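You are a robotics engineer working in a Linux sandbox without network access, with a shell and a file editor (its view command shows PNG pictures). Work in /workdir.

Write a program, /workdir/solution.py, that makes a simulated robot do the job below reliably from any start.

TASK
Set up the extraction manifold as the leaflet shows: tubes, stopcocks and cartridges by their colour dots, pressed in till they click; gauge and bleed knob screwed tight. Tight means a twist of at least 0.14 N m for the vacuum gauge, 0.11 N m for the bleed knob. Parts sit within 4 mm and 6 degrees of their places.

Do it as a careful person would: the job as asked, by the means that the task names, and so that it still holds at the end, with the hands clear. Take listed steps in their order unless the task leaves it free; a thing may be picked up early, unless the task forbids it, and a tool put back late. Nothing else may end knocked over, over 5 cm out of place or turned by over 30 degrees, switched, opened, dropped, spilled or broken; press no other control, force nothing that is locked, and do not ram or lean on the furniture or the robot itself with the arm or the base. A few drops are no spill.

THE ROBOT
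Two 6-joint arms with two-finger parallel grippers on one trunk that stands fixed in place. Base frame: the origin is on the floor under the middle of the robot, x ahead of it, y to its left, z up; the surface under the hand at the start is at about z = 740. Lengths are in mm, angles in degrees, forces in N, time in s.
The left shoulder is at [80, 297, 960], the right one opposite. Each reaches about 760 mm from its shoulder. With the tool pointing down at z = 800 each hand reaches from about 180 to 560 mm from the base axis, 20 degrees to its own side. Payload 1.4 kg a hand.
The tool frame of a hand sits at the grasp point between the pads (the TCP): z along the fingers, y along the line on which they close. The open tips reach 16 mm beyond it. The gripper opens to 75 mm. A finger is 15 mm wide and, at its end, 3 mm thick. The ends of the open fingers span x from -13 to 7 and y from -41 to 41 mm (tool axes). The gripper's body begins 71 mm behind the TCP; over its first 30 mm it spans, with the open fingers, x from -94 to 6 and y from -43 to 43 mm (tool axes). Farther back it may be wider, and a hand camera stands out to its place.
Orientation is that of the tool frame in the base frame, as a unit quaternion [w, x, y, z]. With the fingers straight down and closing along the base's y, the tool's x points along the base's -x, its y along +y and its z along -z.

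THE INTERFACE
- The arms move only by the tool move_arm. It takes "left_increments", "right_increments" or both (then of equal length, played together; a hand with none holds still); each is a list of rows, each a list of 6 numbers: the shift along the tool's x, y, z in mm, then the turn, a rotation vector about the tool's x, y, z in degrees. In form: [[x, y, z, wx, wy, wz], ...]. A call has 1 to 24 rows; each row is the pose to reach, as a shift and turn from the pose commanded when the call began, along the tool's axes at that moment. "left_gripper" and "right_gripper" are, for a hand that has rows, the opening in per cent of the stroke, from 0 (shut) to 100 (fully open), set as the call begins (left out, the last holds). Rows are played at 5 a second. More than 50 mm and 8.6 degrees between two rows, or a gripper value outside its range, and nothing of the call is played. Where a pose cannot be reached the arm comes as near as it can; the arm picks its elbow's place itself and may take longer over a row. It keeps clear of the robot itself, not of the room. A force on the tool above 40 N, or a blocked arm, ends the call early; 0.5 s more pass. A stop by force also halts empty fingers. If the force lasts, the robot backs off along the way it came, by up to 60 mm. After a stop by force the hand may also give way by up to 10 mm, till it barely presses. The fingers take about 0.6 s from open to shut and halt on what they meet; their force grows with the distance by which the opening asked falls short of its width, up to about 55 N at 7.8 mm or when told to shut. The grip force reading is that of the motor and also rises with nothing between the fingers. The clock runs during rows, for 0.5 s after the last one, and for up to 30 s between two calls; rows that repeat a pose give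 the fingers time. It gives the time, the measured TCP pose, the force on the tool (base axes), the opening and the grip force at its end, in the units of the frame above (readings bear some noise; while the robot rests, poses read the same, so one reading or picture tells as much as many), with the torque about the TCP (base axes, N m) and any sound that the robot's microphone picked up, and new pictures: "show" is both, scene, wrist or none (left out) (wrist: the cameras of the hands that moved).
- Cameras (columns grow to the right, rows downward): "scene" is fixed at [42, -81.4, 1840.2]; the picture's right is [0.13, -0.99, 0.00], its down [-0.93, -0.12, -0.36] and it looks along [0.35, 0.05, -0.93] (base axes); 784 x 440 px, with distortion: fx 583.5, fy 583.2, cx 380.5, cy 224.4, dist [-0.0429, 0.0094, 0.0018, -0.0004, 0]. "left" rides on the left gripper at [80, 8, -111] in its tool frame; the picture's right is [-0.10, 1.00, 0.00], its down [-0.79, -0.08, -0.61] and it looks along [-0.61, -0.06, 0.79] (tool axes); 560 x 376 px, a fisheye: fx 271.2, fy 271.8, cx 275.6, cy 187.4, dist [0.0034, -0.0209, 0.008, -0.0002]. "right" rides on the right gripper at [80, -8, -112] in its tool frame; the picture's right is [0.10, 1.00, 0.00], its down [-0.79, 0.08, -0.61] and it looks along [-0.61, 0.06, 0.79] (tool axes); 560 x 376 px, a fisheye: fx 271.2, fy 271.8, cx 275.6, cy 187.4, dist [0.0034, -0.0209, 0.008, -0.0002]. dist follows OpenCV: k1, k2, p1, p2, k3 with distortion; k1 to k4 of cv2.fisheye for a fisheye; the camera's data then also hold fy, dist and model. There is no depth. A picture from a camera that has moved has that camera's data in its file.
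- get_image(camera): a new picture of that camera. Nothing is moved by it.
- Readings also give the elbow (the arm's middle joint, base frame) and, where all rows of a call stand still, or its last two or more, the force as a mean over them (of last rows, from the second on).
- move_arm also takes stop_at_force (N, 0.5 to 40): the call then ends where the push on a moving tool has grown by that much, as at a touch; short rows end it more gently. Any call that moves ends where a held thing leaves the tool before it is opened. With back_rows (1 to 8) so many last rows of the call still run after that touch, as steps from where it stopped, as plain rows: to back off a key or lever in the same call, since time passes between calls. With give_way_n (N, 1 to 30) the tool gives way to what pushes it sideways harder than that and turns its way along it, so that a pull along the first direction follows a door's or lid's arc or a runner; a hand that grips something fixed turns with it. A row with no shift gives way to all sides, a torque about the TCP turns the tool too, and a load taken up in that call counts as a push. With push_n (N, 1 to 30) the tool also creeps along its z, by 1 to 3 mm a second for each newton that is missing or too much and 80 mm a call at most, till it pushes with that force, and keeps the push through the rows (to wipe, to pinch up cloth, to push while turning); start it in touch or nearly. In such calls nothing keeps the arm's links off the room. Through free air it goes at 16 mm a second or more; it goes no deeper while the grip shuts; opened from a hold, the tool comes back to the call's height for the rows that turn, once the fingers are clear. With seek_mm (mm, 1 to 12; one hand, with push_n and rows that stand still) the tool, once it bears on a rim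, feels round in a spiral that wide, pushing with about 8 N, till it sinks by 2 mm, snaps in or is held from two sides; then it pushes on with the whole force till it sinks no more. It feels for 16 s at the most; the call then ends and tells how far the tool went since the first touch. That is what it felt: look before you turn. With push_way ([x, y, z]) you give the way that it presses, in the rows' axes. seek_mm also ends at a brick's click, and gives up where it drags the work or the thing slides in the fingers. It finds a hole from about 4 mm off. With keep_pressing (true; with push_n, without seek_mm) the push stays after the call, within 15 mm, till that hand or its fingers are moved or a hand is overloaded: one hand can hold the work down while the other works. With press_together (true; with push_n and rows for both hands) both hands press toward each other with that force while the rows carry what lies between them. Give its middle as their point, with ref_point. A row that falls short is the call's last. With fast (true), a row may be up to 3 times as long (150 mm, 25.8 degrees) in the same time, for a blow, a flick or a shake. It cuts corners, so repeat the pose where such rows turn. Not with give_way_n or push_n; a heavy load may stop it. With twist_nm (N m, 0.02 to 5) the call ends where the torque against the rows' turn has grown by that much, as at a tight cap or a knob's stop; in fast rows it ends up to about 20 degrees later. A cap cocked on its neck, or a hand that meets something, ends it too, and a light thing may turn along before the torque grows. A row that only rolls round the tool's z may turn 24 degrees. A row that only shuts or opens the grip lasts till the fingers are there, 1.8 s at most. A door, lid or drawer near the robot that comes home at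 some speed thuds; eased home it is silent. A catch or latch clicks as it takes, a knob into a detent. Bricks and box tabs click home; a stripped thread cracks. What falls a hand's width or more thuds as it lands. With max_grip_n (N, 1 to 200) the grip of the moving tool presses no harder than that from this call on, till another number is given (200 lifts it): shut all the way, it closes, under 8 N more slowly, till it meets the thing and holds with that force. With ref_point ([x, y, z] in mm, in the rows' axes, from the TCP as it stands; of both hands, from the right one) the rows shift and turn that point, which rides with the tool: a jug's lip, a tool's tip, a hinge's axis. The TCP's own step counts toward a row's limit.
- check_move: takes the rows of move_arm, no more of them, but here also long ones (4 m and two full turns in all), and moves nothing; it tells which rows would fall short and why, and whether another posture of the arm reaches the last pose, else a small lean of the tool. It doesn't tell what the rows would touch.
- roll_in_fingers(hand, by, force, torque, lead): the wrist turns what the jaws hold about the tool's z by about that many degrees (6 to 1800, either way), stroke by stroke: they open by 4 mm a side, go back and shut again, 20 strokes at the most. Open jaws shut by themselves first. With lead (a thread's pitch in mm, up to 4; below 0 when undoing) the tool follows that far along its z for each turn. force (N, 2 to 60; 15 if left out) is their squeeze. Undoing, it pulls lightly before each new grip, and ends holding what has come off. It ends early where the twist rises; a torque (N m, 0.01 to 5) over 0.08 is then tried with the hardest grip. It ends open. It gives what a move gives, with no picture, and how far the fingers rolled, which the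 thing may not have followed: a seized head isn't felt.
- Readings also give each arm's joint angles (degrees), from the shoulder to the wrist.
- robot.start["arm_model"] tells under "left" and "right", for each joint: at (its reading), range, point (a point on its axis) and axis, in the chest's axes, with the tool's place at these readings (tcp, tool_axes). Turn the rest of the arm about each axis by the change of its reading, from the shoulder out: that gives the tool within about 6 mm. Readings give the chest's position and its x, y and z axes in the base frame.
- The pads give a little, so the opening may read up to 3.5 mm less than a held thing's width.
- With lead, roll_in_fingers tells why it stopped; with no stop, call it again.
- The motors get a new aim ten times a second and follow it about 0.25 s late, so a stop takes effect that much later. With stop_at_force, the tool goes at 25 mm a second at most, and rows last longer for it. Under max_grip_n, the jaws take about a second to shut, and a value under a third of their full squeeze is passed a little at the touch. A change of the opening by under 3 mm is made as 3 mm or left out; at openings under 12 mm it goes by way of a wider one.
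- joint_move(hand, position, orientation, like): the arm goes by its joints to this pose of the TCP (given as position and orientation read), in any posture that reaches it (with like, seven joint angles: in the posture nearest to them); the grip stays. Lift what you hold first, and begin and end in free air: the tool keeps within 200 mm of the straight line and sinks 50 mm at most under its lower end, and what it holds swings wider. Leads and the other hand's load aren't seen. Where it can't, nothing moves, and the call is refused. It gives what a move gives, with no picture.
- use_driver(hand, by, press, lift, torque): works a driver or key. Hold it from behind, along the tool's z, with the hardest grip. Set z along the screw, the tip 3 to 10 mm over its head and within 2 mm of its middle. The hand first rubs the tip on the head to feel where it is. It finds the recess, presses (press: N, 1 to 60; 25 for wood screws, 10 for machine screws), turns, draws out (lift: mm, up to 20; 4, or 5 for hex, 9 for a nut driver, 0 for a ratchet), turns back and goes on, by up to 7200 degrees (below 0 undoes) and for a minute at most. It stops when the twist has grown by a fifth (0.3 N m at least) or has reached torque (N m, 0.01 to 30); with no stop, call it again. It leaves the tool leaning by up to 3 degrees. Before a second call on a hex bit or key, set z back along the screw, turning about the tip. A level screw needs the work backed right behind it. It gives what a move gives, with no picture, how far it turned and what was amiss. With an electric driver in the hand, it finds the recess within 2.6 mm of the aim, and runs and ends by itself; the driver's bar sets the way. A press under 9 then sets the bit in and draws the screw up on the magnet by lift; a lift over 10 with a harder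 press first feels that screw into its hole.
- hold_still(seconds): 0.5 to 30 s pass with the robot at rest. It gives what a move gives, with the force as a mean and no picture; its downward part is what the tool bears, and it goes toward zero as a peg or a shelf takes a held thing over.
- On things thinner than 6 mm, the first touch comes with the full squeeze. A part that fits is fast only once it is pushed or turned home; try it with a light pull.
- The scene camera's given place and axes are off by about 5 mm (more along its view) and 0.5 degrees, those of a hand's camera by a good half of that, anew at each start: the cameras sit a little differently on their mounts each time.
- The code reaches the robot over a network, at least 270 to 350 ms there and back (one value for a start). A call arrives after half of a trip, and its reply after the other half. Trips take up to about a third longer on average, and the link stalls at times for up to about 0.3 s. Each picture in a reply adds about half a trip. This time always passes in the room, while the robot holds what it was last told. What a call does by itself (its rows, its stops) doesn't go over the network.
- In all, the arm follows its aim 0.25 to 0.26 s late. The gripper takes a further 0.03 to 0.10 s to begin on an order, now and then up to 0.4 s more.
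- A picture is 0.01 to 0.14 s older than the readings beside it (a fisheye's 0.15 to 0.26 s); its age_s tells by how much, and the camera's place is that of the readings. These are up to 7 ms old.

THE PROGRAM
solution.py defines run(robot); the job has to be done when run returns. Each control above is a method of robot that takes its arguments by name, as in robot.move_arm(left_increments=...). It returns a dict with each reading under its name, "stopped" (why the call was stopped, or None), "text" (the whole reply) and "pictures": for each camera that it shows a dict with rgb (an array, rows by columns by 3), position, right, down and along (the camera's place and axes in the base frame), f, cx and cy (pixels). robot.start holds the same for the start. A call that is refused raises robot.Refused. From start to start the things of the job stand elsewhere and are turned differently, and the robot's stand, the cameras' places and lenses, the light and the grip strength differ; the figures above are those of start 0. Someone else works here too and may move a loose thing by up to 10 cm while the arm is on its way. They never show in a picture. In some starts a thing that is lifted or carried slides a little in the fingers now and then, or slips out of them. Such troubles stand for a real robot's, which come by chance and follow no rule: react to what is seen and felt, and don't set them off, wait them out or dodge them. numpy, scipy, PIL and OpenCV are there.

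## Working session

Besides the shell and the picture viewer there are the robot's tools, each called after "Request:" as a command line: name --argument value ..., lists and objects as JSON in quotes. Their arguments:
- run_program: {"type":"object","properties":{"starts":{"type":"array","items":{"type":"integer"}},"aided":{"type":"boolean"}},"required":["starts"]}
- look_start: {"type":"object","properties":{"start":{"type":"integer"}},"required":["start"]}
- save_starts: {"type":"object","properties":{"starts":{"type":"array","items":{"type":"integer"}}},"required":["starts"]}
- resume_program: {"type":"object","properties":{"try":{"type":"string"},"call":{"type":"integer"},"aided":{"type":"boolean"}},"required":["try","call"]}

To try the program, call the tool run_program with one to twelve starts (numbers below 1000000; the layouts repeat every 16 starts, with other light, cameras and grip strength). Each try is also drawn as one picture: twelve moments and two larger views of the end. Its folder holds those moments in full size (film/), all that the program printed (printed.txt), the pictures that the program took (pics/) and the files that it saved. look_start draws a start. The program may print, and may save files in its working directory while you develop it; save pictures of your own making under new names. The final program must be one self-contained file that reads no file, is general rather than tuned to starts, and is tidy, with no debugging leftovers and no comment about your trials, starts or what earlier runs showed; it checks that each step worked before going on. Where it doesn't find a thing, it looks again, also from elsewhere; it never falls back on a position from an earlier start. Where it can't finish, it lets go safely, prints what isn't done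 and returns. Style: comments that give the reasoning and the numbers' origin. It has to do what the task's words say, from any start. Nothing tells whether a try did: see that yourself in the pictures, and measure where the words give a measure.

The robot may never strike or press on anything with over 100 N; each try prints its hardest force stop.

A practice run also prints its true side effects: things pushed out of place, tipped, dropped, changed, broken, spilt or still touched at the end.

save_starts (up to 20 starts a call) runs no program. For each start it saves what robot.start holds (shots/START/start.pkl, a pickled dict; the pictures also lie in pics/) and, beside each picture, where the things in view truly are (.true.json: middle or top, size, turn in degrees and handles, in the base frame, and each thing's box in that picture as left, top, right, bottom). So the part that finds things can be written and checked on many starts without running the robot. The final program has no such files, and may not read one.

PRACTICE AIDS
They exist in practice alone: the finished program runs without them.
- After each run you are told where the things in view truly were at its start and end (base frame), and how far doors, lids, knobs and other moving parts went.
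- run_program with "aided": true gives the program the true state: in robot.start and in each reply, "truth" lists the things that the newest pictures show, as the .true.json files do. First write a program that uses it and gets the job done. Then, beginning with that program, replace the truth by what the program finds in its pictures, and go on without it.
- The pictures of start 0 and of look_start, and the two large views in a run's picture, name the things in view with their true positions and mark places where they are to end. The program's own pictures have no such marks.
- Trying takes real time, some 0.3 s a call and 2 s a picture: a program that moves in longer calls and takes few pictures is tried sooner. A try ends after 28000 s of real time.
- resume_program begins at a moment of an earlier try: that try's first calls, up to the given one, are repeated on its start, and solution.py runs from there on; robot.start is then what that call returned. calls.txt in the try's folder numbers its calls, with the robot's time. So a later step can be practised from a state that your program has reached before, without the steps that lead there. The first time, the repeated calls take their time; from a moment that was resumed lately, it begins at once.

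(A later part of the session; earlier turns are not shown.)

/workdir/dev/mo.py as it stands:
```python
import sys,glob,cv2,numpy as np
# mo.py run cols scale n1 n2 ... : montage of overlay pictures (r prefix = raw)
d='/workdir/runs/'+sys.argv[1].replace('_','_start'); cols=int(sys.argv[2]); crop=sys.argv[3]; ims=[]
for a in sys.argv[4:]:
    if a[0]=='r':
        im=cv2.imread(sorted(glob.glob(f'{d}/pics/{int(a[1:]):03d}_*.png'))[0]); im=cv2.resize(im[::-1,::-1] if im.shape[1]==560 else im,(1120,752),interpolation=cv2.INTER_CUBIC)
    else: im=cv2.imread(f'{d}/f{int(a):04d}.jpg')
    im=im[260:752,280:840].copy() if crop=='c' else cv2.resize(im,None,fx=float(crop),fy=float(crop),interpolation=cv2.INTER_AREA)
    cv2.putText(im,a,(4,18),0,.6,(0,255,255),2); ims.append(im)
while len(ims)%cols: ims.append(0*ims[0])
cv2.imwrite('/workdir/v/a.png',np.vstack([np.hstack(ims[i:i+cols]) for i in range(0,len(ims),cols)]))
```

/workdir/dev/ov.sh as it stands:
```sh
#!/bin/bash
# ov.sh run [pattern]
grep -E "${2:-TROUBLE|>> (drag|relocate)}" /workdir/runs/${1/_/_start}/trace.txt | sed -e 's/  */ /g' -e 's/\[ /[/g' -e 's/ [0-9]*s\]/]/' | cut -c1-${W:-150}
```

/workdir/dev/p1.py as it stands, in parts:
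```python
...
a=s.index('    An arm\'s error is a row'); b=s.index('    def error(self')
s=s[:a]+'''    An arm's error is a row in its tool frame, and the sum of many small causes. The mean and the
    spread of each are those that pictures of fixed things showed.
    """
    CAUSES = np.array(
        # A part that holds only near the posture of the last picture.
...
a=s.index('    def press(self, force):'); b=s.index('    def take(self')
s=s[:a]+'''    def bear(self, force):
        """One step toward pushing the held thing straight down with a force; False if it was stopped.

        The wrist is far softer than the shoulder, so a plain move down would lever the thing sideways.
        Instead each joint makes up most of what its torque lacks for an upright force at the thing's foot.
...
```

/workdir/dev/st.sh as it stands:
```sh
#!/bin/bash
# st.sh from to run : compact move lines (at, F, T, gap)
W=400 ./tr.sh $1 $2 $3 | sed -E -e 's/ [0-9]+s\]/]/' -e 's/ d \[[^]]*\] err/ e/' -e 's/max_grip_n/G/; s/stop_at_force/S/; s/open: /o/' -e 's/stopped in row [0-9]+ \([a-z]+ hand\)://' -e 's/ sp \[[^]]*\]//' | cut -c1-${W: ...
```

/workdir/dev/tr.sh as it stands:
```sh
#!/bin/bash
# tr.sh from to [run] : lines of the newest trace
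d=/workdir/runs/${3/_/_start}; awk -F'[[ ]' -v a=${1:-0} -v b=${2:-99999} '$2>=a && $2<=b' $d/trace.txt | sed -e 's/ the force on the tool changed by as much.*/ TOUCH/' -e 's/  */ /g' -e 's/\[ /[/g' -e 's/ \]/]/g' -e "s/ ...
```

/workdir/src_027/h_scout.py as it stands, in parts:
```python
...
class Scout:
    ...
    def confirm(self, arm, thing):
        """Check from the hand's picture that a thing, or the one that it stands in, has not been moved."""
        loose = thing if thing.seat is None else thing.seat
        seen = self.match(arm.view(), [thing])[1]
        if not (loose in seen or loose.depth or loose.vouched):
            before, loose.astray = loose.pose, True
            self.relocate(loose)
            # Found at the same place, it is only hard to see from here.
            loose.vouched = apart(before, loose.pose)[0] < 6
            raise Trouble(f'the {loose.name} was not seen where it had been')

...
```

View /workdir/runs/027_start79/film.png

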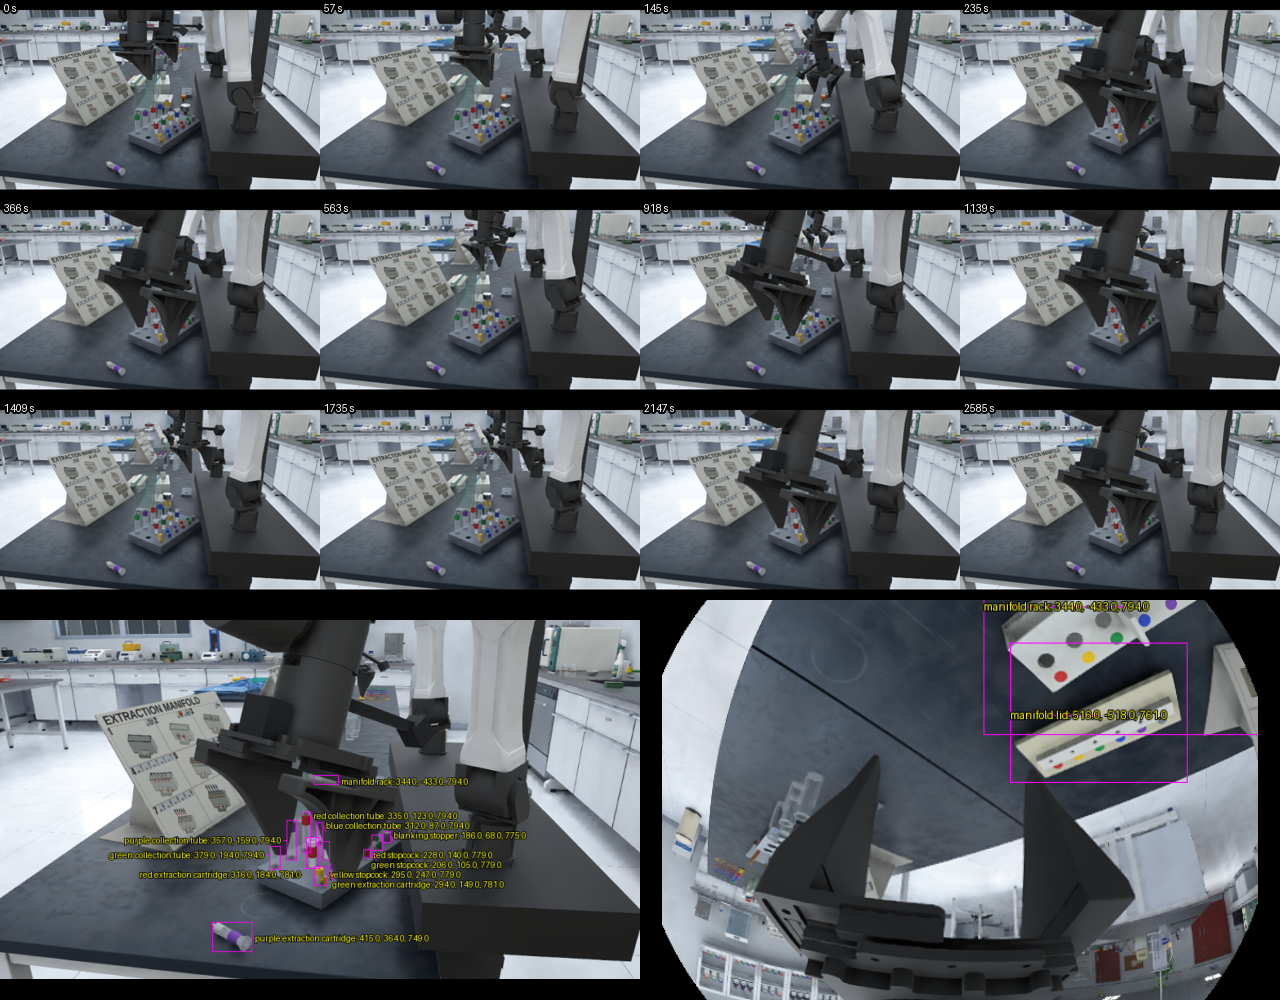

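```bash
cd /workdir/dev; W=200 ./ov.sh 027_79 "look|scan|inspect" | awk -F'[][]' '$2>=170 && $2<=250' | cut -c1-170 | sed -E 's/ d \[[^]]*\] sp \[[^]]*\]//' | head -70; ls ../runs/027_start79/ | grep -v '^[fs][0-9]'; python mo.py 027_79 3 0.8 56 172 181 184 190 192
```

```text
[172] look r tank:79/94 tray:346/76 stand:78/100
[181] look l lid:20/100 tank:23/74 stand:59/98 leaflet:10/67
[181] >> inspect knob [230.6 -234.8] missed 0
[184] look l tank:116/98 rack:52/78 stand:78/100 leaflet:26/72
[189] look r tank:91/97 stand:60/100 leaflet:23/79
[194] look r tank:113/90 tray:48/94 stand:33/94 leaflet:25/100
[200] look l rack:108/90 tank:100/80 lid:99/61 stand:78/100 leaflet:21/91
[247] look r rack:123/100 tank:111/98 lid:66/97 stand:66/100 leaflet:38/88
[247] look r rack:120/97 tank:129/99 tray:471/80 lid:82/92 stand:58/100 leaflet:26/84
[247] look r tank:145/100 tray:353/80 rack:41/100 leaflet:36/100
[247] look r tray:279/85 tank:136/100 leaflet:45/96
[247] look r lid:184/92 tray:496/84 tank:144/100 rack:129/99 leaflet:32/91
[247] look r rack:149/100 tank:151/100 lid:100/93 leaflet:51/85
[247] look r rack:154/100 lid:122/90 leaflet:30/97
[247] look r lid:195/97 leaflet:33/100
[247] look r lid:179/95 tank:68/100 leaflet:63/88
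[247] look r tray:475/86 tank:54/100 leaflet:48/87
[247] look l tray:212/87
[247] look l tray:483/88 tank:162/90
[247] look l tray:489/89 tank:45/100 leaflet:16/76
[247] look l tray:311/81 tank:66/99 stand:78/100 leaflet:45/92
[247] look l tank:162/94 tray:358/85 leaflet:50/93
[247] look l tray:230/86 leaflet:41/89
[247] look l 
[247] look l leaflet:15/79
[247] look l leaflet:60/91
[247] look l tank:158/96 rack:124/82 leaflet:54/89 stand:75/96
[247] >> inspect knob [230.9 -234.8] missed 0
calls.txt
film
film.png
log.pkl
looks.pkl
pics
printed.txt
solution.py
trace.txt[ WARN:0@0.034] global loadsave.cpp:275 findDecoder imread_('/workdir/runs/027_start79/f0190.jpg'): can't open/read file: check file path/integrity
Traceback (most recent call last):
  File "/workdir/dev/mo.py", line 8, in <module>
    im=im[260:752,280:840].copy() if crop=='c' else cv2.resize(im,None,fx=float(crop),fy=float(crop),interpolation=cv2.INTER_AREA)
                                                    ~~~~~~~~~~^^^^^^^^^^^^^^^^^^^^^^^^^^^^^^^^^^^^^^^^^^^^^^^^^^^^^^^^^^^^^^^^^^^^
cv2.error: OpenCV(4.12.0) /io/opencv/modules/imgproc/src/resize.cpp:4208: error: (-215:Assertion failed) !ssize.empty() in function 'resize'
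```

```bash
cd /workdir/dev; cat mo.py; python mo.py 027_79 3 0.55 56 172 181 184 189 200
```

```text
import sys,glob,cv2,numpy as np
# mo.py run cols scale n1 n2 ... : montage of overlay pictures (r prefix = raw)
d='/workdir/runs/'+sys.argv[1].replace('_','_start'); cols=int(sys.argv[2]); crop=sys.argv[3]; ims=[]
for a in sys.argv[4:]:
    if a[0]=='r':
        im=cv2.imread(sorted(glob.glob(f'{d}/pics/{int(a[1:]):03d}_*.png'))[0]); im=cv2.resize(im[::-1,::-1] if im.shape[1]==560 else im,(1120,752),interpolation=cv2.INTER_CUBIC)
    else: im=cv2.imread(f'{d}/f{int(a):04d}.jpg')
    im=im[260:752,280:840].copy() if crop=='c' else cv2.resize(im,None,fx=float(crop),fy=float(crop),interpolation=cv2.INTER_AREA)
    cv2.putText(im,a,(4,18),0,.6,(0,255,255),2); ims.append(im)
while len(ims)%cols: ims.append(0*ims[0])
cv2.imwrite('/workdir/v/a.png',np.vstack([np.hstack(ims[i:i+cols]) for i in range(0,len(ims),cols)]))
```

View /workdir/v/a.png

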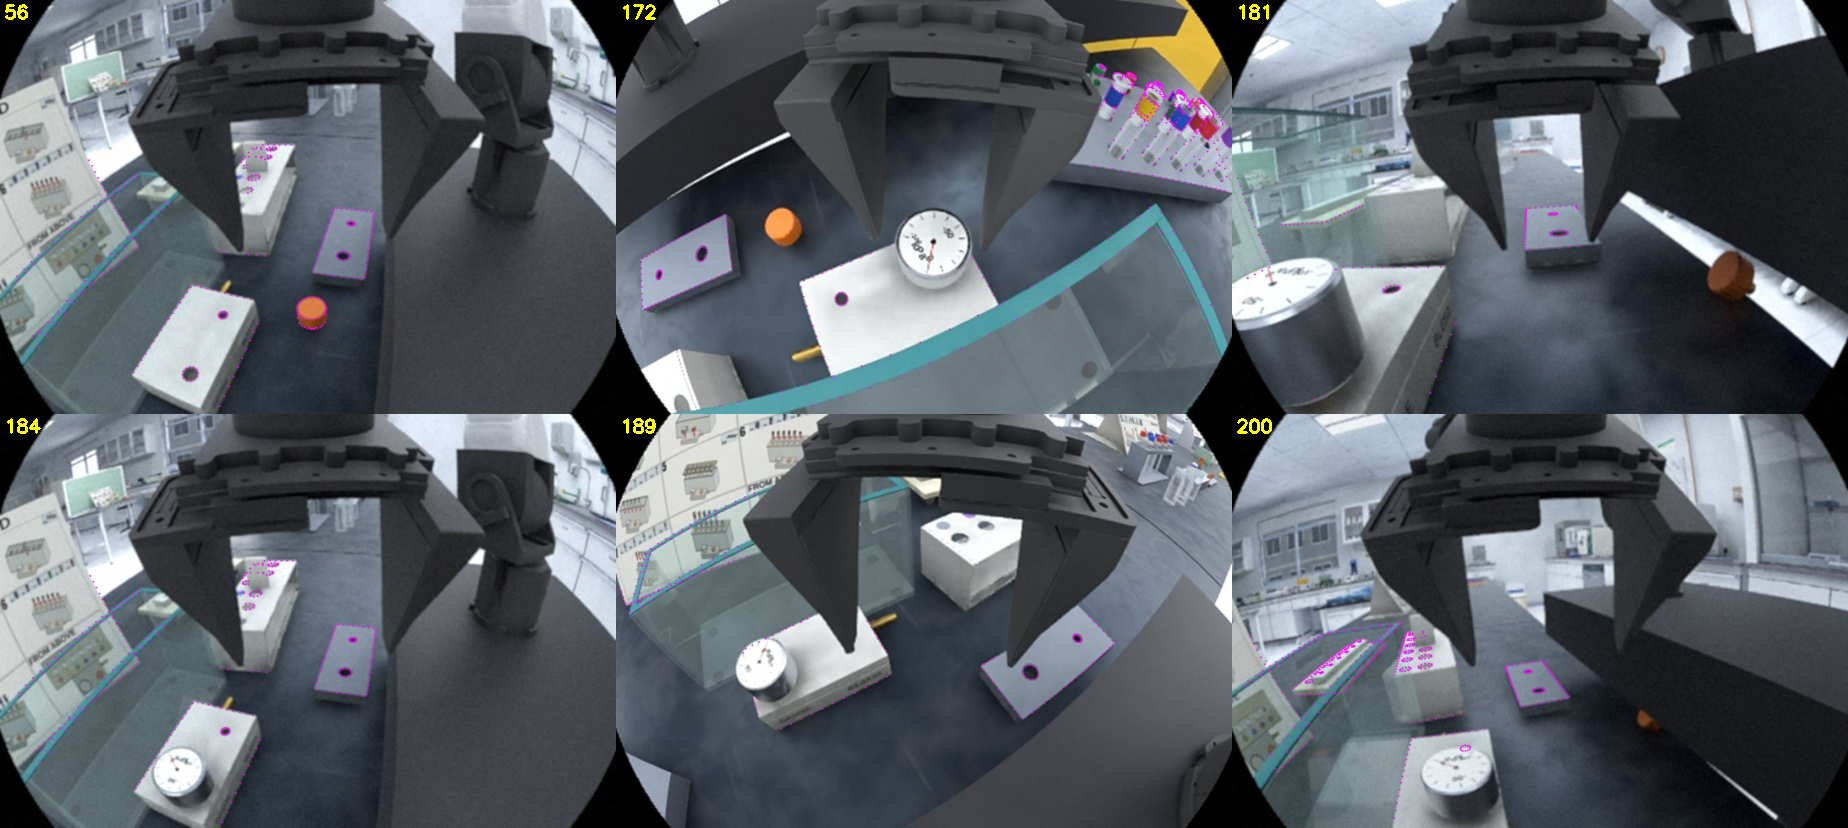

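```bash
cd /workdir/dev; W=200 ./ov.sh 027_77 ">>|found|TROUBLE|scan" | awk -F'[][]' '$2>=455 && $2<=605' | cut -c1-150 | grep -v "scan" | head -50; W=170 ./st.sh 464 472 027_77 | grep -v '>>' | head -12; python mo.py 027_77 3 0.55 $(./ov.sh 027_77 "look" | awk -F'[][]' '$2>=470 && $2<=565 {print $2}' | uniq | tr '\n' ' ' | cut -d' ' -f1,2,5,6,7,8)
```

```text
[457] >> release off [-0. 1.7 -0.7] tilt 0.4
[460] >> seize green stopcock@tray[63. -48. 22.] left lean20 tilt0 h29
[467] >> put green stopcock@lid[-18. 0. 35.]
[470] TROUBLE the green stopcock slipped out
[470] >> relocate green stopcock
[473] >> inspect green stopcock [456.9 94.7] missed 0
[532] >> inspect green stopcock [499.9 136.1] missed 0
[537] found green stopcock in 537 33 0.8 [470.6 86.8 878.9] [0.9 0.4 -0. ] -66.9
[541] TROUBLE the green stopcock is not quite where it seemed
[559] >> relocate green stopcock
[559] >> inspect green stopcock [494.2 -298.7] missed 0
[561] found green stopcock in 561 17 0.89 [467.7 -310.9 746. ] [1. 0.3 -0. ] -72.0
[572] >> relocate green stopcock
[572] >> inspect green stopcock [342.8 -340.5] missed 0
[576] found green stopcock in 576 25 0.83 [315.3 -334.5 746. ] [1. -0.2 0. ] -101.2
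[588] >> relocate green stopcock
[588] >> inspect green stopcock [342.6 -341.2] missed 0
[590] found green stopcock in 590 18 0.9 [316.8 -330.4 746. ] [0.9 -0.4 -0. ] -112.0
[601] >> relocate green stopcock
[601] >> inspect green stopcock [342.8 -340.3] missed 0
[605] found green stopcock in 605 24 0.8 [315.5 -335.7 746. ] [1. -0.1 -0. ] -96.2
[464] l 3 e [-0.3 0.9 -0.2] 0.4 at [369.5 283.1 814.3] F [0.5 -0.3 0.4] T [0 -2 -1] gap 28.3 
[465] l 5 e [-0.2 -0. -1.1] 0.2 at [369.7 283. 795.4] F [0.8 1. 0.8] T [-2 3 -1] gap 28.3 {S: 6}
[466] l 1 e [-0. 0.1 -0.8] 0.2 at [369.9 283. 795.7] F [1. 0.5 -0.2] T [-1 -1 2] gap 10.4 {G: 200, o0.0}
[467] l 4 e [-0.9 -1.5 -1.1] 0.1 at [369. 281.5 824.6] F [0.3 -0.2 0.2] T [-5 2 0] gap 10.4 
[468] l 6 e [0.1 0.1 1.7] 0.3 at [338.2 216.1 841.4] F [1.5 -0.9 0.4] T [1 -1 -1] gap 10.4 
[469] l 9 e [0.8 -1. -1.8] 0.4 at [369.8 110.4 966.1] F [0.3 0.7 -0.1] T [-4 -1 -1] gap 10.4 
[470] TROUBLE the green stopcock slipped out
[471] l 4 e [-0.2 0.1 -2.] 0.1 at [439.5 105.3 975.9] F [-2. 0.5 -0.3] T [-3 -5 7] gap 0.0 
[472] l 6 e [0.1 -0.4 -0.] 0.5 at [430.1 110.6 1007.5] F [0.9 -0.6 0.7] T [0 0 0] gap 74.8 {o75.0}[ WARN:0@0.027] global loadsave.cpp:275 findDecoder imread_('/workdir/runs/027_start77/f0532.jpg'): can't open/read file: check file path/integrity
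Traceback (most recent call last):
  File "/workdir/dev/mo.py", line 8, in <module>
    im=im[260:752,280:840].copy() if crop=='c' else cv2.resize(im,None,fx=float(crop),fy=float(crop),interpolation=cv2.INTER_AREA)
                                                    ~~~~~~~~~~^^^^^^^^^^^^^^^^^^^^^^^^^^^^^^^^^^^^^^^^^^^^^^^^^^^^^^^^^^^^^^^^^^^^
cv2.error: OpenCV(4.12.0) /io/opencv/modules/imgproc/src/resize.cpp:4208: error: (-215:Assertion failed) !ssize.empty() in function 'resize'
```

View /workdir/v/a.png

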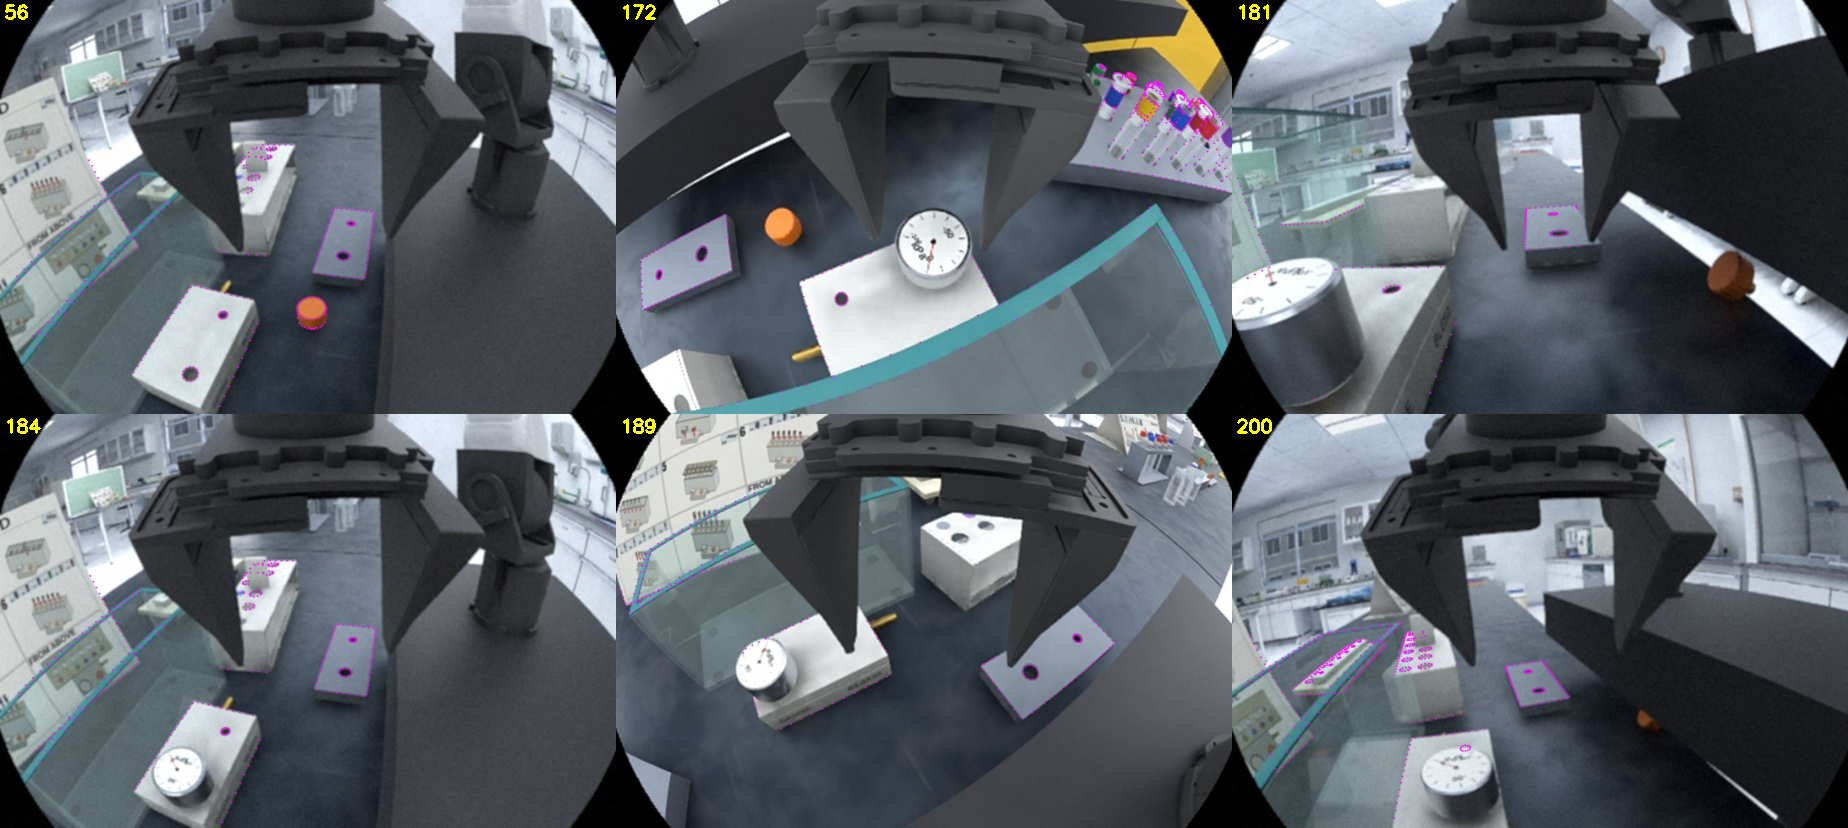

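```bash
cd /workdir/dev; W=200 ./ov.sh 027_77 "scan" | awk -F'[][]' '$2>=470 && $2<=562' | cut -c1-130 | head -30; ls ../runs/027_start77/f0[45]*.jpg | sed 's/.*f0//; s/.jpg//' | tr '\n' ' '
```

```text
[475] scan green stopcock 475 6/70@425,104^-0.0 3/61@428,107^-0.0 2/54@496,118^-0.0
[477] scan green stopcock 477 5/65@464,122^-0.0 5/55@490,111^0.0 4/53@473,118^0.1
[481] scan green stopcock 481 4/67@493,120^0.0 2/52@502,122^-0.0 -1/48@502,123^-0.0
[486] scan green stopcock 486 1/53@433,103^-0.0 1/39@566,15^-0.0 0/50@429,101^-0.0
[532] scan green stopcock 492 10/80@500,136^-0.0 7/67@499,138^-0.0 6/70@501,128^0.0
[535] scan green stopcock 535 5/71@496,105^-0.0 7/55@493,107^0.0 6/59@492,104^-0.0
[537] scan green stopcock 537 24/80@495,106^-0.0 10/84@498,107^-0.0 7/76@497,112^0.0
[561] scan green stopcock 561 16/89@494,-303^-0.0 7/60@493,-300^-0.0 4/45@494,-301^-0.0
409 418 420 436 445 447 463 473 475 477 481 486 535 537 541 547 549 561 563 565 574 576 578 580 590 592 594 
```

```bash
cd /workdir/dev; python mo.py 027_77 4 c 473 475 477 537 541 549 561 565; python -c "
import cv2; im=cv2.imread('/workdir/v/a.png'); cv2.imwrite('/workdir/v/a.png',cv2.resize(im,None,fx=.8,fy=.8,interpolation=cv2.INTER_AREA))"
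```

```text
(no output)
```

View /workdir/v/a.png

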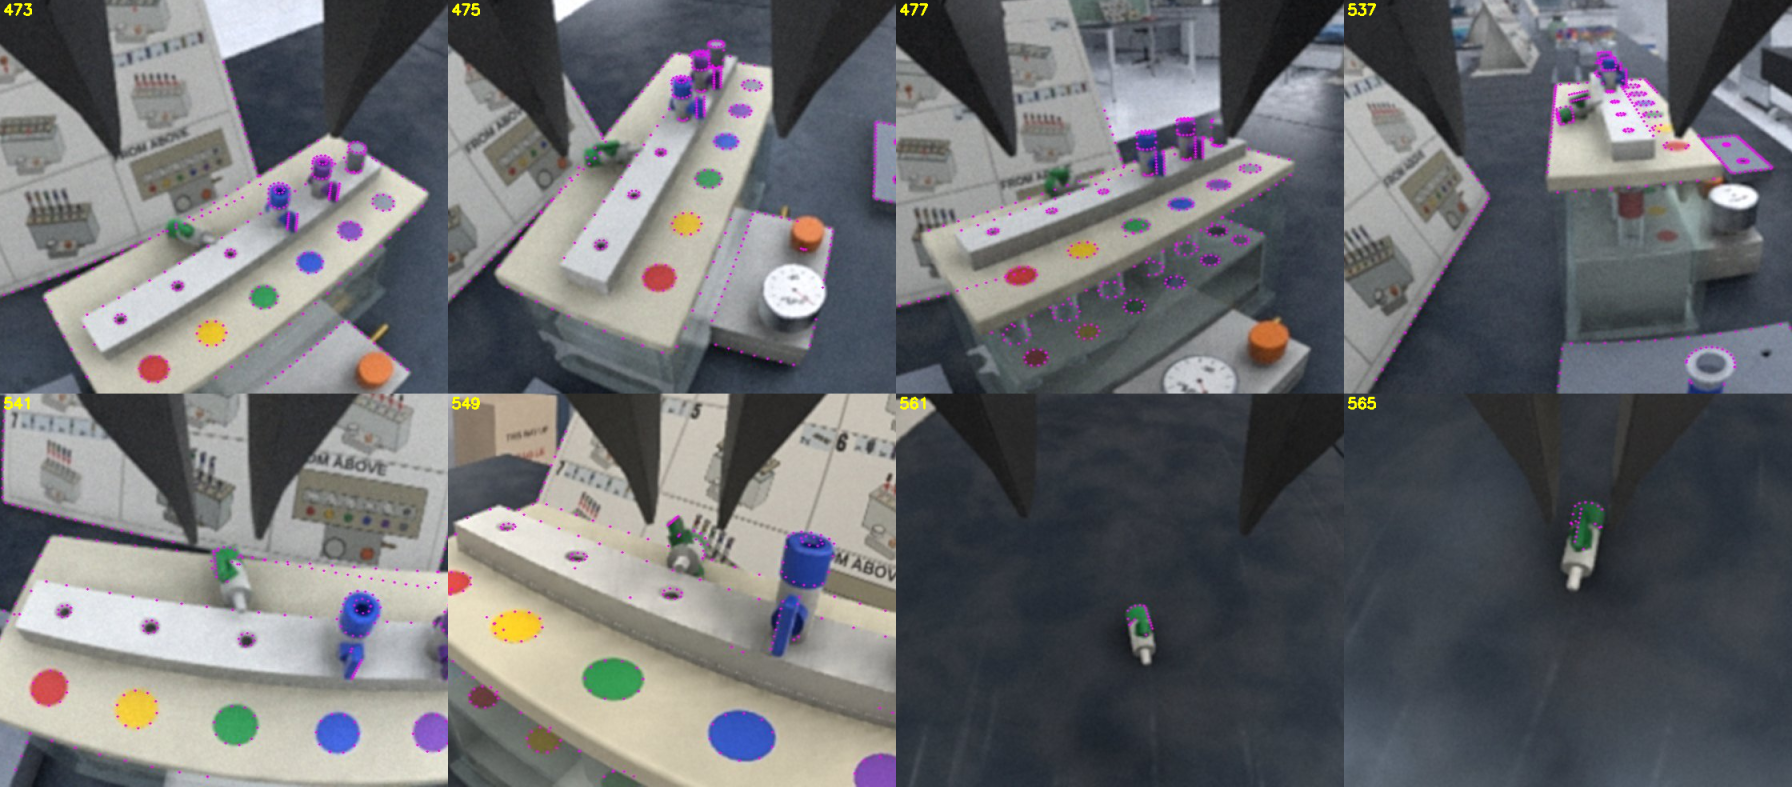

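```bash
cd /workdir/runs; for d in 02[2-7]_start*; do [ -f $d/trace.txt ] && { s=$(grep -E "TROUBLE.*(slipped out|not seen where)" $d/trace.txt | sed -E 's/ [0-9]+s\] TROUBLE the / /; s/ was not seen where it had been/ M/; s/ slipped out/ SLIP/; s/\[//' | awk '!seen[$2 $3 $4]++' | tr '\n' ';'); echo "$d calls $(tail -1 $d/calls.txt | cut -d' ' -f1-2 | cut -c1-6): $s"; }; done; cat /workdir/src/c_vision.py
```

```text
022_start0 calls 651 14: 197 rack M;
022_start13 calls 711 15: 350 tray M;
023_start11 calls 52 137: 
023_start12 calls 220 60: 128 knob M;
023_start15 calls 914 19: 141 gauge M;
023_start2 calls 185 52: 66 gauge M;140 knob M;
023_start3 calls 818 18: 69 gauge M;470 lid SLIP;
023_start5 calls 597 16: 70 gauge M;82 gauge SLIP;
023_start6 calls 58 164: 
023_start8 calls 771 17: 150 knob M;253 rack SLIP;286 tray M;
024_start12 calls 407 10: 
024_start3 calls 843 18: 82 gauge M;92 gauge SLIP;208 rack SLIP;
024_start33 calls 885 19: 
024_start34 calls 804 18: 137 knob M;
024_start36 calls 739 16: 
024_start38 calls 804 17: 106 gauge M;392 purple cartridge M;
024_start39 calls 757 17: 
024_start41 calls 659 14: 
024_start42 calls 744 16: 
024_start43 calls 770 17: 
024_start46 calls 648 14: 125 knob M;
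024_start5 calls 831 18: 180 gauge M;
025_start38 calls 408 71: 84 lid M;
026_start48 calls 746 15: 367 tray M;
026_start49 calls 749 16: 
026_start50 calls 450 94: 
026_start51 calls 796 16: 85 gauge M;
026_start52 calls 877 18: 429 tray M;
026_start53 calls 833 17: 
026_start54 calls 767 17: 
026_start56 calls 789 17: 130 knob M;258 tray M;
026_start58 calls 738 15: 
026_start60 calls 774 16: 
026_start61 calls 808 16: 403 purple cartridge M;
026_start62 calls 762 16: 
027_start64 calls 768 16: 70 gauge M;
027_start65 calls 901 18: 61 gauge M;
027_start66 calls 755 15: 
027_start67 calls 931 19: 74 gauge M;
027_start68 calls 798 16: 
027_start70 calls 784 16: 386 purple cartridge M;
027_start71 calls 820 17: 
027_start72 calls 822 17: 305 tray M;
027_start73 calls 697 14: 70 gauge SLIP;160 rack SLIP;
027_start75 calls 828 17: 83 gauge SLIP;431 lid M;
027_start77 calls 1134 2: 331 purple cartridge M;470 green stopcock SLIP;731 green stopcock M;866 3005s] TROUBLE gave up on the green stopcock: the green stopcock M;
027_start79 calls 1062 2: 
# ---------------------------------------------------------------- pictures

# The middle and half width of each hue, and its least saturation; the bench is a dull blue.
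HUES = {'red': (0, 12, 0.3), 'orange': (22, 11, 0.45), 'yellow': (47, 13, 0.33), 'green': (137, 24, 0.25),
        'teal': (182, 17, 0.2), 'blue': (228, 11, 0.45), 'purple': (269, 20, 0.25), 'brass': (48, 16, 0.25)}


class Picture:
    """A hand's picture with its fisheye lens; `place` is the camera's pose as the robot gives it."""

    def __init__(self, data):
        self.rgb = np.asarray(data['rgb'])
        self.size = np.array(self.rgb.shape[1::-1])
        self.focal = np.array([data['f'], data['fy']])
        self.centre = np.array([data['cx'], data['cy']])
        self.dist = list(data['dist'])
        axes = np.column_stack([data['right'], data['down'], data['along']])
        self.place = pose(data['position'], Rotation.from_matrix(axes).as_matrix())
        image = self.rgb.astype(np.float32)
        self.sharp = cv2.GaussianBlur(image, (0, 0), 0.7)
        soft = cv2.GaussianBlur(image, (0, 0), 1.5)
        self.slopes = np.dstack(np.gradient(soft, axis=(1, 0))).reshape(-1, 6)
        self.hsv = cv2.cvtColor(self.sharp / 255, cv2.COLOR_RGB2HSV).reshape(-1, 3)
        self.hidden = np.zeros(self.rgb.shape[:2], np.uint8)

    def bend(self, flat):
        """The lens law of cv2.fisheye, on angles from the axis."""
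        k, r2 = self.dist, (flat ** 2).sum(-1, keepdims=True)
        return flat * (1 + r2 * (k[0] + r2 * (k[1] + r2 * (k[2] + r2 * k[3]))))

    def project(self, points):
        """Pixels of points given in the camera's frame."""
        side, depth = points[..., :2], points[..., 2:]
        off = np.linalg.norm(side, axis=-1, keepdims=True) + 1e-9
        return self.bend(side / off * np.minimum(np.arctan2(off, depth), 1.4)) * self.focal + self.centre

    def rays(self, pixels):
        bent = (np.asarray(pixels, float) - self.centre) / self.focal
        flat = bent.copy()
        for _ in range(8):
            flat += bent - self.bend(flat)
        off = np.linalg.norm(flat, axis=-1, keepdims=True) + 1e-9
        return np.concatenate([flat / off * np.sin(off), np.cos(off)], -1)

    def cells(self, pixels):
        whole = np.clip(np.rint(pixels).astype(np.int32), 0, self.size - 1)
        return whole[..., 1] * self.size[0] + whole[..., 0]

    def shows(self, points, between=False):
        """Which of these points lie in the picture, in the lens's field and not behind the hand."""
        pixels = self.project(points)
        return (((pixels > 4) & (pixels < self.size - 5)).all(-1) & (unit(points)[..., 2] > 0.5)
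                & (self.hidden.ravel()[self.cells(pixels)] <= between))

    def hide(self, points, front=False):
        """Rule out what a convex body covers; only a front part hides what is between the pads."""
        pixels = np.rint(self.project(points[unit(points)[:, 2] > 0.2])).astype(np.int32)
        if len(pixels) > 2:
            hull = cv2.convexHull(pixels)
            cv2.fillConvexPoly(self.hidden, hull, 1 + front)
            cv2.polylines(self.hidden, [hull], True, 1 + front, 1 if front else 7)

    def is_colour(self, pixels, colour):
        """Whether these pixels have the colour; 'pale' is anything well brighter than most of them."""
        hue, depth, value = self.hsv[self.cells(pixels)].T
        if colour == 'pale':
            return value > 1.3 * np.percentile(value, 35)
        if colour == 'dull':
            return (depth < 0.45) | (value < 0.2)
        middle, width, least = HUES[colour]
        return (np.abs((hue - middle + 180) % 360 - 180) < width) & (depth > least) & (value > (0.08 if colour == 'brass' else 0.2))

    def normals(self, view, edges):
        """Pixels of the edges, and the direction across each that points to its inner side."""
        pixels = self.project(apply(view, edges[:, POINT]))
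        along = unit(self.project(apply(view, edges[:, POINT] + edges[:, ALONG] / 2)) - pixels)
        inward = self.project(apply(view, edges[:, POINT] + edges[:, INWARD] / 2)) - pixels
        across = along[:, ::-1] * [-1, 1]
        return pixels, across * np.where((across * inward).sum(1) < 0, -1, 1)[:, None]

    def agreement(self, pixels, across, edges):
        """-1 to 1: whether the picture changes at these pixels as each edge says it should."""
        weights = (across[:, :, None] * edges[:, None, TINT]).reshape(-1, 6).astype(np.float32)
        return saturated(np.einsum('...k,...k', self.slopes[self.cells(pixels)], weights), edges, 4)

    def find_edges(self, pixels, across, edges, reach):
        """The step nearest to each pixel, across its edge, and whether there is one at all."""
        steps = np.arange(-reach - 1, reach + 1.1, 0.5)
        profile = 0
        for side in (-1, 0, 1):
            at = (pixels + side * across[:, ::-1] * [-1, 1])[:, None] + across[:, None] * steps[:, None]
            profile = profile + cv2.remap(self.sharp, at.astype(np.float32), None, cv2.INTER_CUBIC,
                                          borderMode=cv2.BORDER_REPLICATE) / 3
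        profile = (profile * edges[:, None, TINT]).sum(2)
        slope = profile[:, 2:] - profile[:, :-2]
        slope = np.where(edges[:, EITHER, None], np.abs(slope), slope)
        before, here, after = slope[:, :-2], slope[:, 1:-1], slope[:, 2:]
        peaks = np.where((here >= before) & (here > after) & (here > 3), here, 0)
        best = np.arange(len(pixels)), (peaks * np.exp(-0.5 * (steps[2:-2] / reach) ** 2)).argmax(1)
        bow = np.minimum(before[best] - 2 * here[best] + after[best], -1e-6)
        offset = steps[2:-2][best[1]] + np.clip((before[best] - after[best]) / bow, -1, 1) / 4
        return pixels + across * offset[:, None], peaks[best] > 0


def saturated(change, edges, knee):
    """A change of colour as a vote, so that one strong stray edge counts no more than a right one."""
    vote = change / (np.abs(change) + knee)
    return np.where(edges[:, EITHER], np.abs(vote) - 0.2, vote)


def facing(edges, eye):
    """Which edges can be seen from a point given in their own frame."""
    sight = unit(eye - edges[:, POINT])
    return (((sight * edges[:, SHOWN]).sum(-1) > edges[:, LEAST])
            & ((sight * edges[:, TURNED]).sum(-1) <= 0))


def screened(points, eye, screens, depth=0.8, first=3.0):
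    """Whether the line of sight to each point runs through a solid, by more than the depth."""
    steps = np.r_[first, np.arange(6, 40, 4), np.arange(40, 130, 7), np.arange(130, 420, 25)]
    steps = np.minimum(steps, np.linalg.norm(eye - points, axis=1)[:, None])
    probes = points[:, None] + unit(eye - points)[:, None] * steps[..., None]
    return screens.distance(probes.reshape(-1, 3), 3).reshape(len(points), -1).min(1) < -depth


class Fit:
    """Least-squares fit of the camera's pose and of things' poses to the edges in one picture.

    The unknowns are rows (shift and turn), each with a prior spread: one for the frame that
    carries the camera, and one for each thing. Things in the camera's own hand move with it.
    """

    def __init__(self, picture, carrier, mount, spread):
        self.picture, self.mount = picture, mount
        self.priors, self.spreads = [carrier], [np.array(spread, float)]
        self.rows = np.zeros((1, 6))
        self.items = []
        self.covariance = np.eye(6)

    def pose(self, k):
        return self.priors[k] @ from_row(self.change(k))

    def camera(self):
        return self.pose(0) @ self.mount

    def change(self, k):
        return self.rows[k] * self.spreads[k]

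    def view(self, k):
        return inverse(self.mount if self.items[k - 1]['held'] else self.camera()) @ self.pose(k)

    def linearise(self, k, points):
        """Pixels of a thing's points, and how they move with each unknown (in its spreads)."""
        view = self.view(k)
        seen = apply(view, points)
        pixels = self.picture.project(seen)
        lens = np.stack([self.picture.project(seen + 0.01 * e) - pixels for e in np.eye(3)], -1) * 100

        def moves(frame, local):
            shift = lens @ frame[:3, :3]
            return np.concatenate([shift, np.radians(np.cross(local[:, None], shift))], -1)

        slopes = np.zeros((len(points), 2, len(self.rows), 6))
        slopes[:, :, k] = moves(view, points) * self.spreads[k]
        if not self.items[k - 1]['held']:
            slopes[:, :, 0] = -moves(inverse(self.mount), apply(self.mount, seen)) * self.spreads[0]
        return pixels, slopes.reshape(len(points), 2, -1)

    def visible(self, k):
        item, view = self.items[k - 1], self.view(k)
        edges = item['edges']
        edges = edges[facing(edges, inverse(view)[:3, 3])]
        between = np.abs(apply(self.pose(k), edges[:, POINT])[:, 1]) < item['gap'] / 2 + 1.5
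        edges = edges[self.picture.shows(apply(view, edges[:, POINT]), between & item['held'])]
        if item['screens'] is not None and len(edges):
            # The screens were placed round the thing's expected pose, so the test is made there.
            at = self.priors[0] @ self.priors[k] if item['held'] else self.priors[k]
            edges = edges[~screened(apply(at, edges[:, POINT]), apply(at, inverse(view)[:3, 3]), item['screens'])]
        return edges

    def solve(self, tolerance):
        for _ in range(3):
            normal, right = np.eye(self.rows.size), -self.rows.ravel()
            for k, item in enumerate(self.items, 1):
                points, found, across = item['matches']
                if len(points):
                    pixels, slopes = self.linearise(k, points)
                    slopes = np.einsum('ni,nij->nj', across, slopes)
                    item['misses'] = ((found - pixels) * across).sum(1)
                    # Neighbouring samples of an edge share their errors, hence a whole pixel each.
                    weights = 1 / (1 + (item['misses'] / tolerance) ** 2) / max(1.0, tolerance) ** 2
                    # Glare makes a whole thing look about 0.4 px larger or smaller; that is solved for too.
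                    swell, total = weights @ slopes, weights.sum() + 1 / 0.4 ** 2
                    normal = normal + slopes.T @ (slopes * weights[:, None]) - np.outer(swell, swell) / total
                    right = right + slopes.T @ (weights * item['misses']) - swell * (weights @ item['misses']) / total
            self.covariance = np.linalg.inv(normal)
            self.rows = self.rows + (self.covariance @ right).reshape(-1, 6)

    def search(self, k):
        """Try the ways in which the thing may lie off in the picture, on a grid about 3 px fine."""
        edges = self.visible(k)
        edges = edges[::len(edges) // 110 + 1]
        pixels, slopes = self.linearise(k, edges[:, POINT])
        across = self.picture.normals(self.view(k), edges)[1]
        root = np.linalg.cholesky(self.covariance)
        _, sizes, ways = np.linalg.svd(slopes.reshape(2 * len(edges), -1) @ root, full_matrices=False)
        sizes = sizes[:5] / np.sqrt(len(edges))
        step = 2.5
        while np.prod(2 * (2.7 * sizes // step) + 1) > 25000:
            step *= 1.1
        grid = np.stack(np.meshgrid(*[np.arange(-(2.7 * s // step), 2.7 * s // step + 1) * step / (s + 1e-9)
                                      for s in sizes]), -1).reshape(-1, len(sizes))
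        grid = grid[(grid ** 2).sum(1) < 11]
        changes = grid @ ways[:len(sizes)] @ root.T
        tried = pixels + (changes @ slopes.reshape(2 * len(edges), -1).T).reshape(len(grid), -1, 2)
        scores = self.picture.agreement(tried, across, edges).mean(1) - 0.006 * (grid ** 2).sum(1)
        self.rows = self.rows + changes[scores.argmax()].reshape(-1, 6)

    def add(self, edges, prior, spread, held=False, screens=None, least=0.5, gap=0.0):
        """Match one more thing. Gives its number, or None if too few of its edges are found."""
        before = self.rows, self.covariance
        item = dict(edges=edges, held=held, gap=gap, screens=screens, share=0.0, count=0, shown=0)
        self.items.append(item)
        self.priors.append(prior)
        self.spreads.append(np.array(spread, float) + 1e-3)
        self.rows = np.vstack([self.rows, np.zeros(6)])
        self.covariance = np.eye(self.rows.size)
        self.covariance[:-6, :-6] = before[1]
        k = len(self.items)
        if len(self.visible(k)) >= 10:
            self.search(k)
            for reach in (5, 3.5, 2.5, 2):
                shown = self.visible(k)
                if len(shown) < 10:
                    item['share'] = 0.0
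                    break
                pixels, across = self.picture.normals(self.view(k), shown)
                found, there = self.picture.find_edges(pixels, across, shown, reach)
                item['matches'], item['misses'] = (shown[there, POINT], found[there], across[there]), np.zeros(0)
                self.solve(reach / 4)
                item['count'] = int((np.abs(item['misses']) < 1).sum())
                item['share'], item['shown'] = item['count'] / len(shown), len(shown)
        self.last = item
        if item['share'] >= least and item['count'] >= 8:
            return k
        for kept in (self.items, self.priors, self.spreads):
            kept.pop()
        self.rows, self.covariance = before
        return None


def contrast(picture, camera, edges, axes, origins, count):
    """-1 to 1 for each origin: how well the picture bears out so many edges of a thing placed there."""
    view, shown = inverse(camera), edges[facing(edges, (camera[:3, 3] - np.median(origins, 0)) @ axes)]
    some = shown[np.linspace(0, len(shown) - 1, min(count, len(shown))).astype(int)]
    steps = some[:, POINT] + np.array([2.5, -2.5])[:, None, None] * some[:, INWARD]
    seen = apply(view, origins)[:, None, None] + steps @ (view[:3, :3] @ axes).T
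    colours = picture.sharp.reshape(-1, 3)[picture.cells(picture.project(seen.astype(np.float32)))]
    return saturated(((colours[:, 0] - colours[:, 1]) * some[:, TINT]).sum(-1), some, 15).sum(1) / max(len(some), 10)


def best_few(scored):
    chosen = []
    for score, T in sorted(scored, key=lambda pair: -pair[0])[:120]:
        if score > 0.1 and len(chosen) < 4 and all(max(np.divide(apart(T, other), (15, 25))) > 1 for other in chosen):
            chosen.append(T)
    return chosen


def candidates(picture, camera, edges, marks, rest, ground, screens, headings):
    """The likeliest few poses of a thing that rests in this way on one of the ground's points.

    Each spot of the right colour is tried as one of the thing's marks, at each of the headings.
    """
    view, eye = inverse(camera), camera[:3, 3]
    edges, scored = moved(rest, edges), []
    for point, colour in marks:
        point = apply(rest, point)
        spots = ground[np.linalg.norm(ground - eye, axis=1) < 600] + point[2] * EZ
        spots = spots[picture.shows(apply(view, spots))]
        if len(spots):
            spots = spots[picture.is_colour(picture.project(apply(view, spots)), colour)]
        if len(spots) * len(headings) > 300000:
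            spots = spots[(np.rint((spots[:, :2] - spots[0, :2]) / 4) % 2 == 0).all(1)]
        if len(spots):
            spots = spots[~screened(spots, eye, screens, -2, 0.1)]
        for axes in turn(2, headings) if len(spots) else ():
            origins = spots - axes @ point
            # A few edges weed out most spots; all of them then rank the rest.
            for count, kept in ((16, 40), (90, 3)):
                scores = contrast(picture, camera, edges, axes, origins, count)
                best = np.argsort(-scores)[:kept]
                origins, scores = origins[best], scores[best]
            scored += [(score, pose(origin, axes)) for score, origin in zip(scores, origins)]
    return [T @ rest for T in best_few(scored)]


def candidates_askew(picture, camera, edges, dots):
    """The likeliest few poses of the rack or the lid, however they lean.

    Three evenly spaced dots fix the line on which all lie; the roll about that line is tried out.
    """
    pixels, rays, scored = np.indices(picture.size).T.reshape(-1, 2), [], []
    for _, colour in dots:
        mask = picture.is_colour(pixels, colour).reshape(picture.hidden.shape).astype(np.uint8)
        stats, middles = cv2.connectedComponentsWithStats(mask)[2:]
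        areas = stats[1:, cv2.CC_STAT_AREA]
        rays.append([camera[:3, :3] @ picture.rays(middles[k + 1]) for k in np.argsort(-areas)[:5] if areas[k] > 20])
    for trio in ((0, 2, 4), (0, 1, 2), (1, 2, 3), (2, 3, 4)):
        first, _, last = (np.array(dots[k][0]) for k in trio)
        for a, b, c in itertools.product(*(rays[k] for k in trio)):
            depths = np.linalg.lstsq(np.column_stack([a, c]), 2 * b, rcond=None)[0]
            ends = depths[:, None] * [a, c]
            if depths.min() > 0.6 and angle_between(ends.sum(0), b) < 0.4 and angle_between(a, c) > 7:
                ends *= (last - first)[0] / np.linalg.norm(ends[1] - ends[0])
                along = ends[1] - ends[0]
                for axes in turn(2, heading(along)) @ turn(1, angle_between(along, EZ) - 90) @ turn(0, np.arange(-96, 97, 6)):
                    origin = camera[:3, 3] + ends[0] - axes @ first
                    scored.append((contrast(picture, camera, edges, axes, origin[None], 200)[0], pose(origin, axes)))
    return best_few(scored)
```

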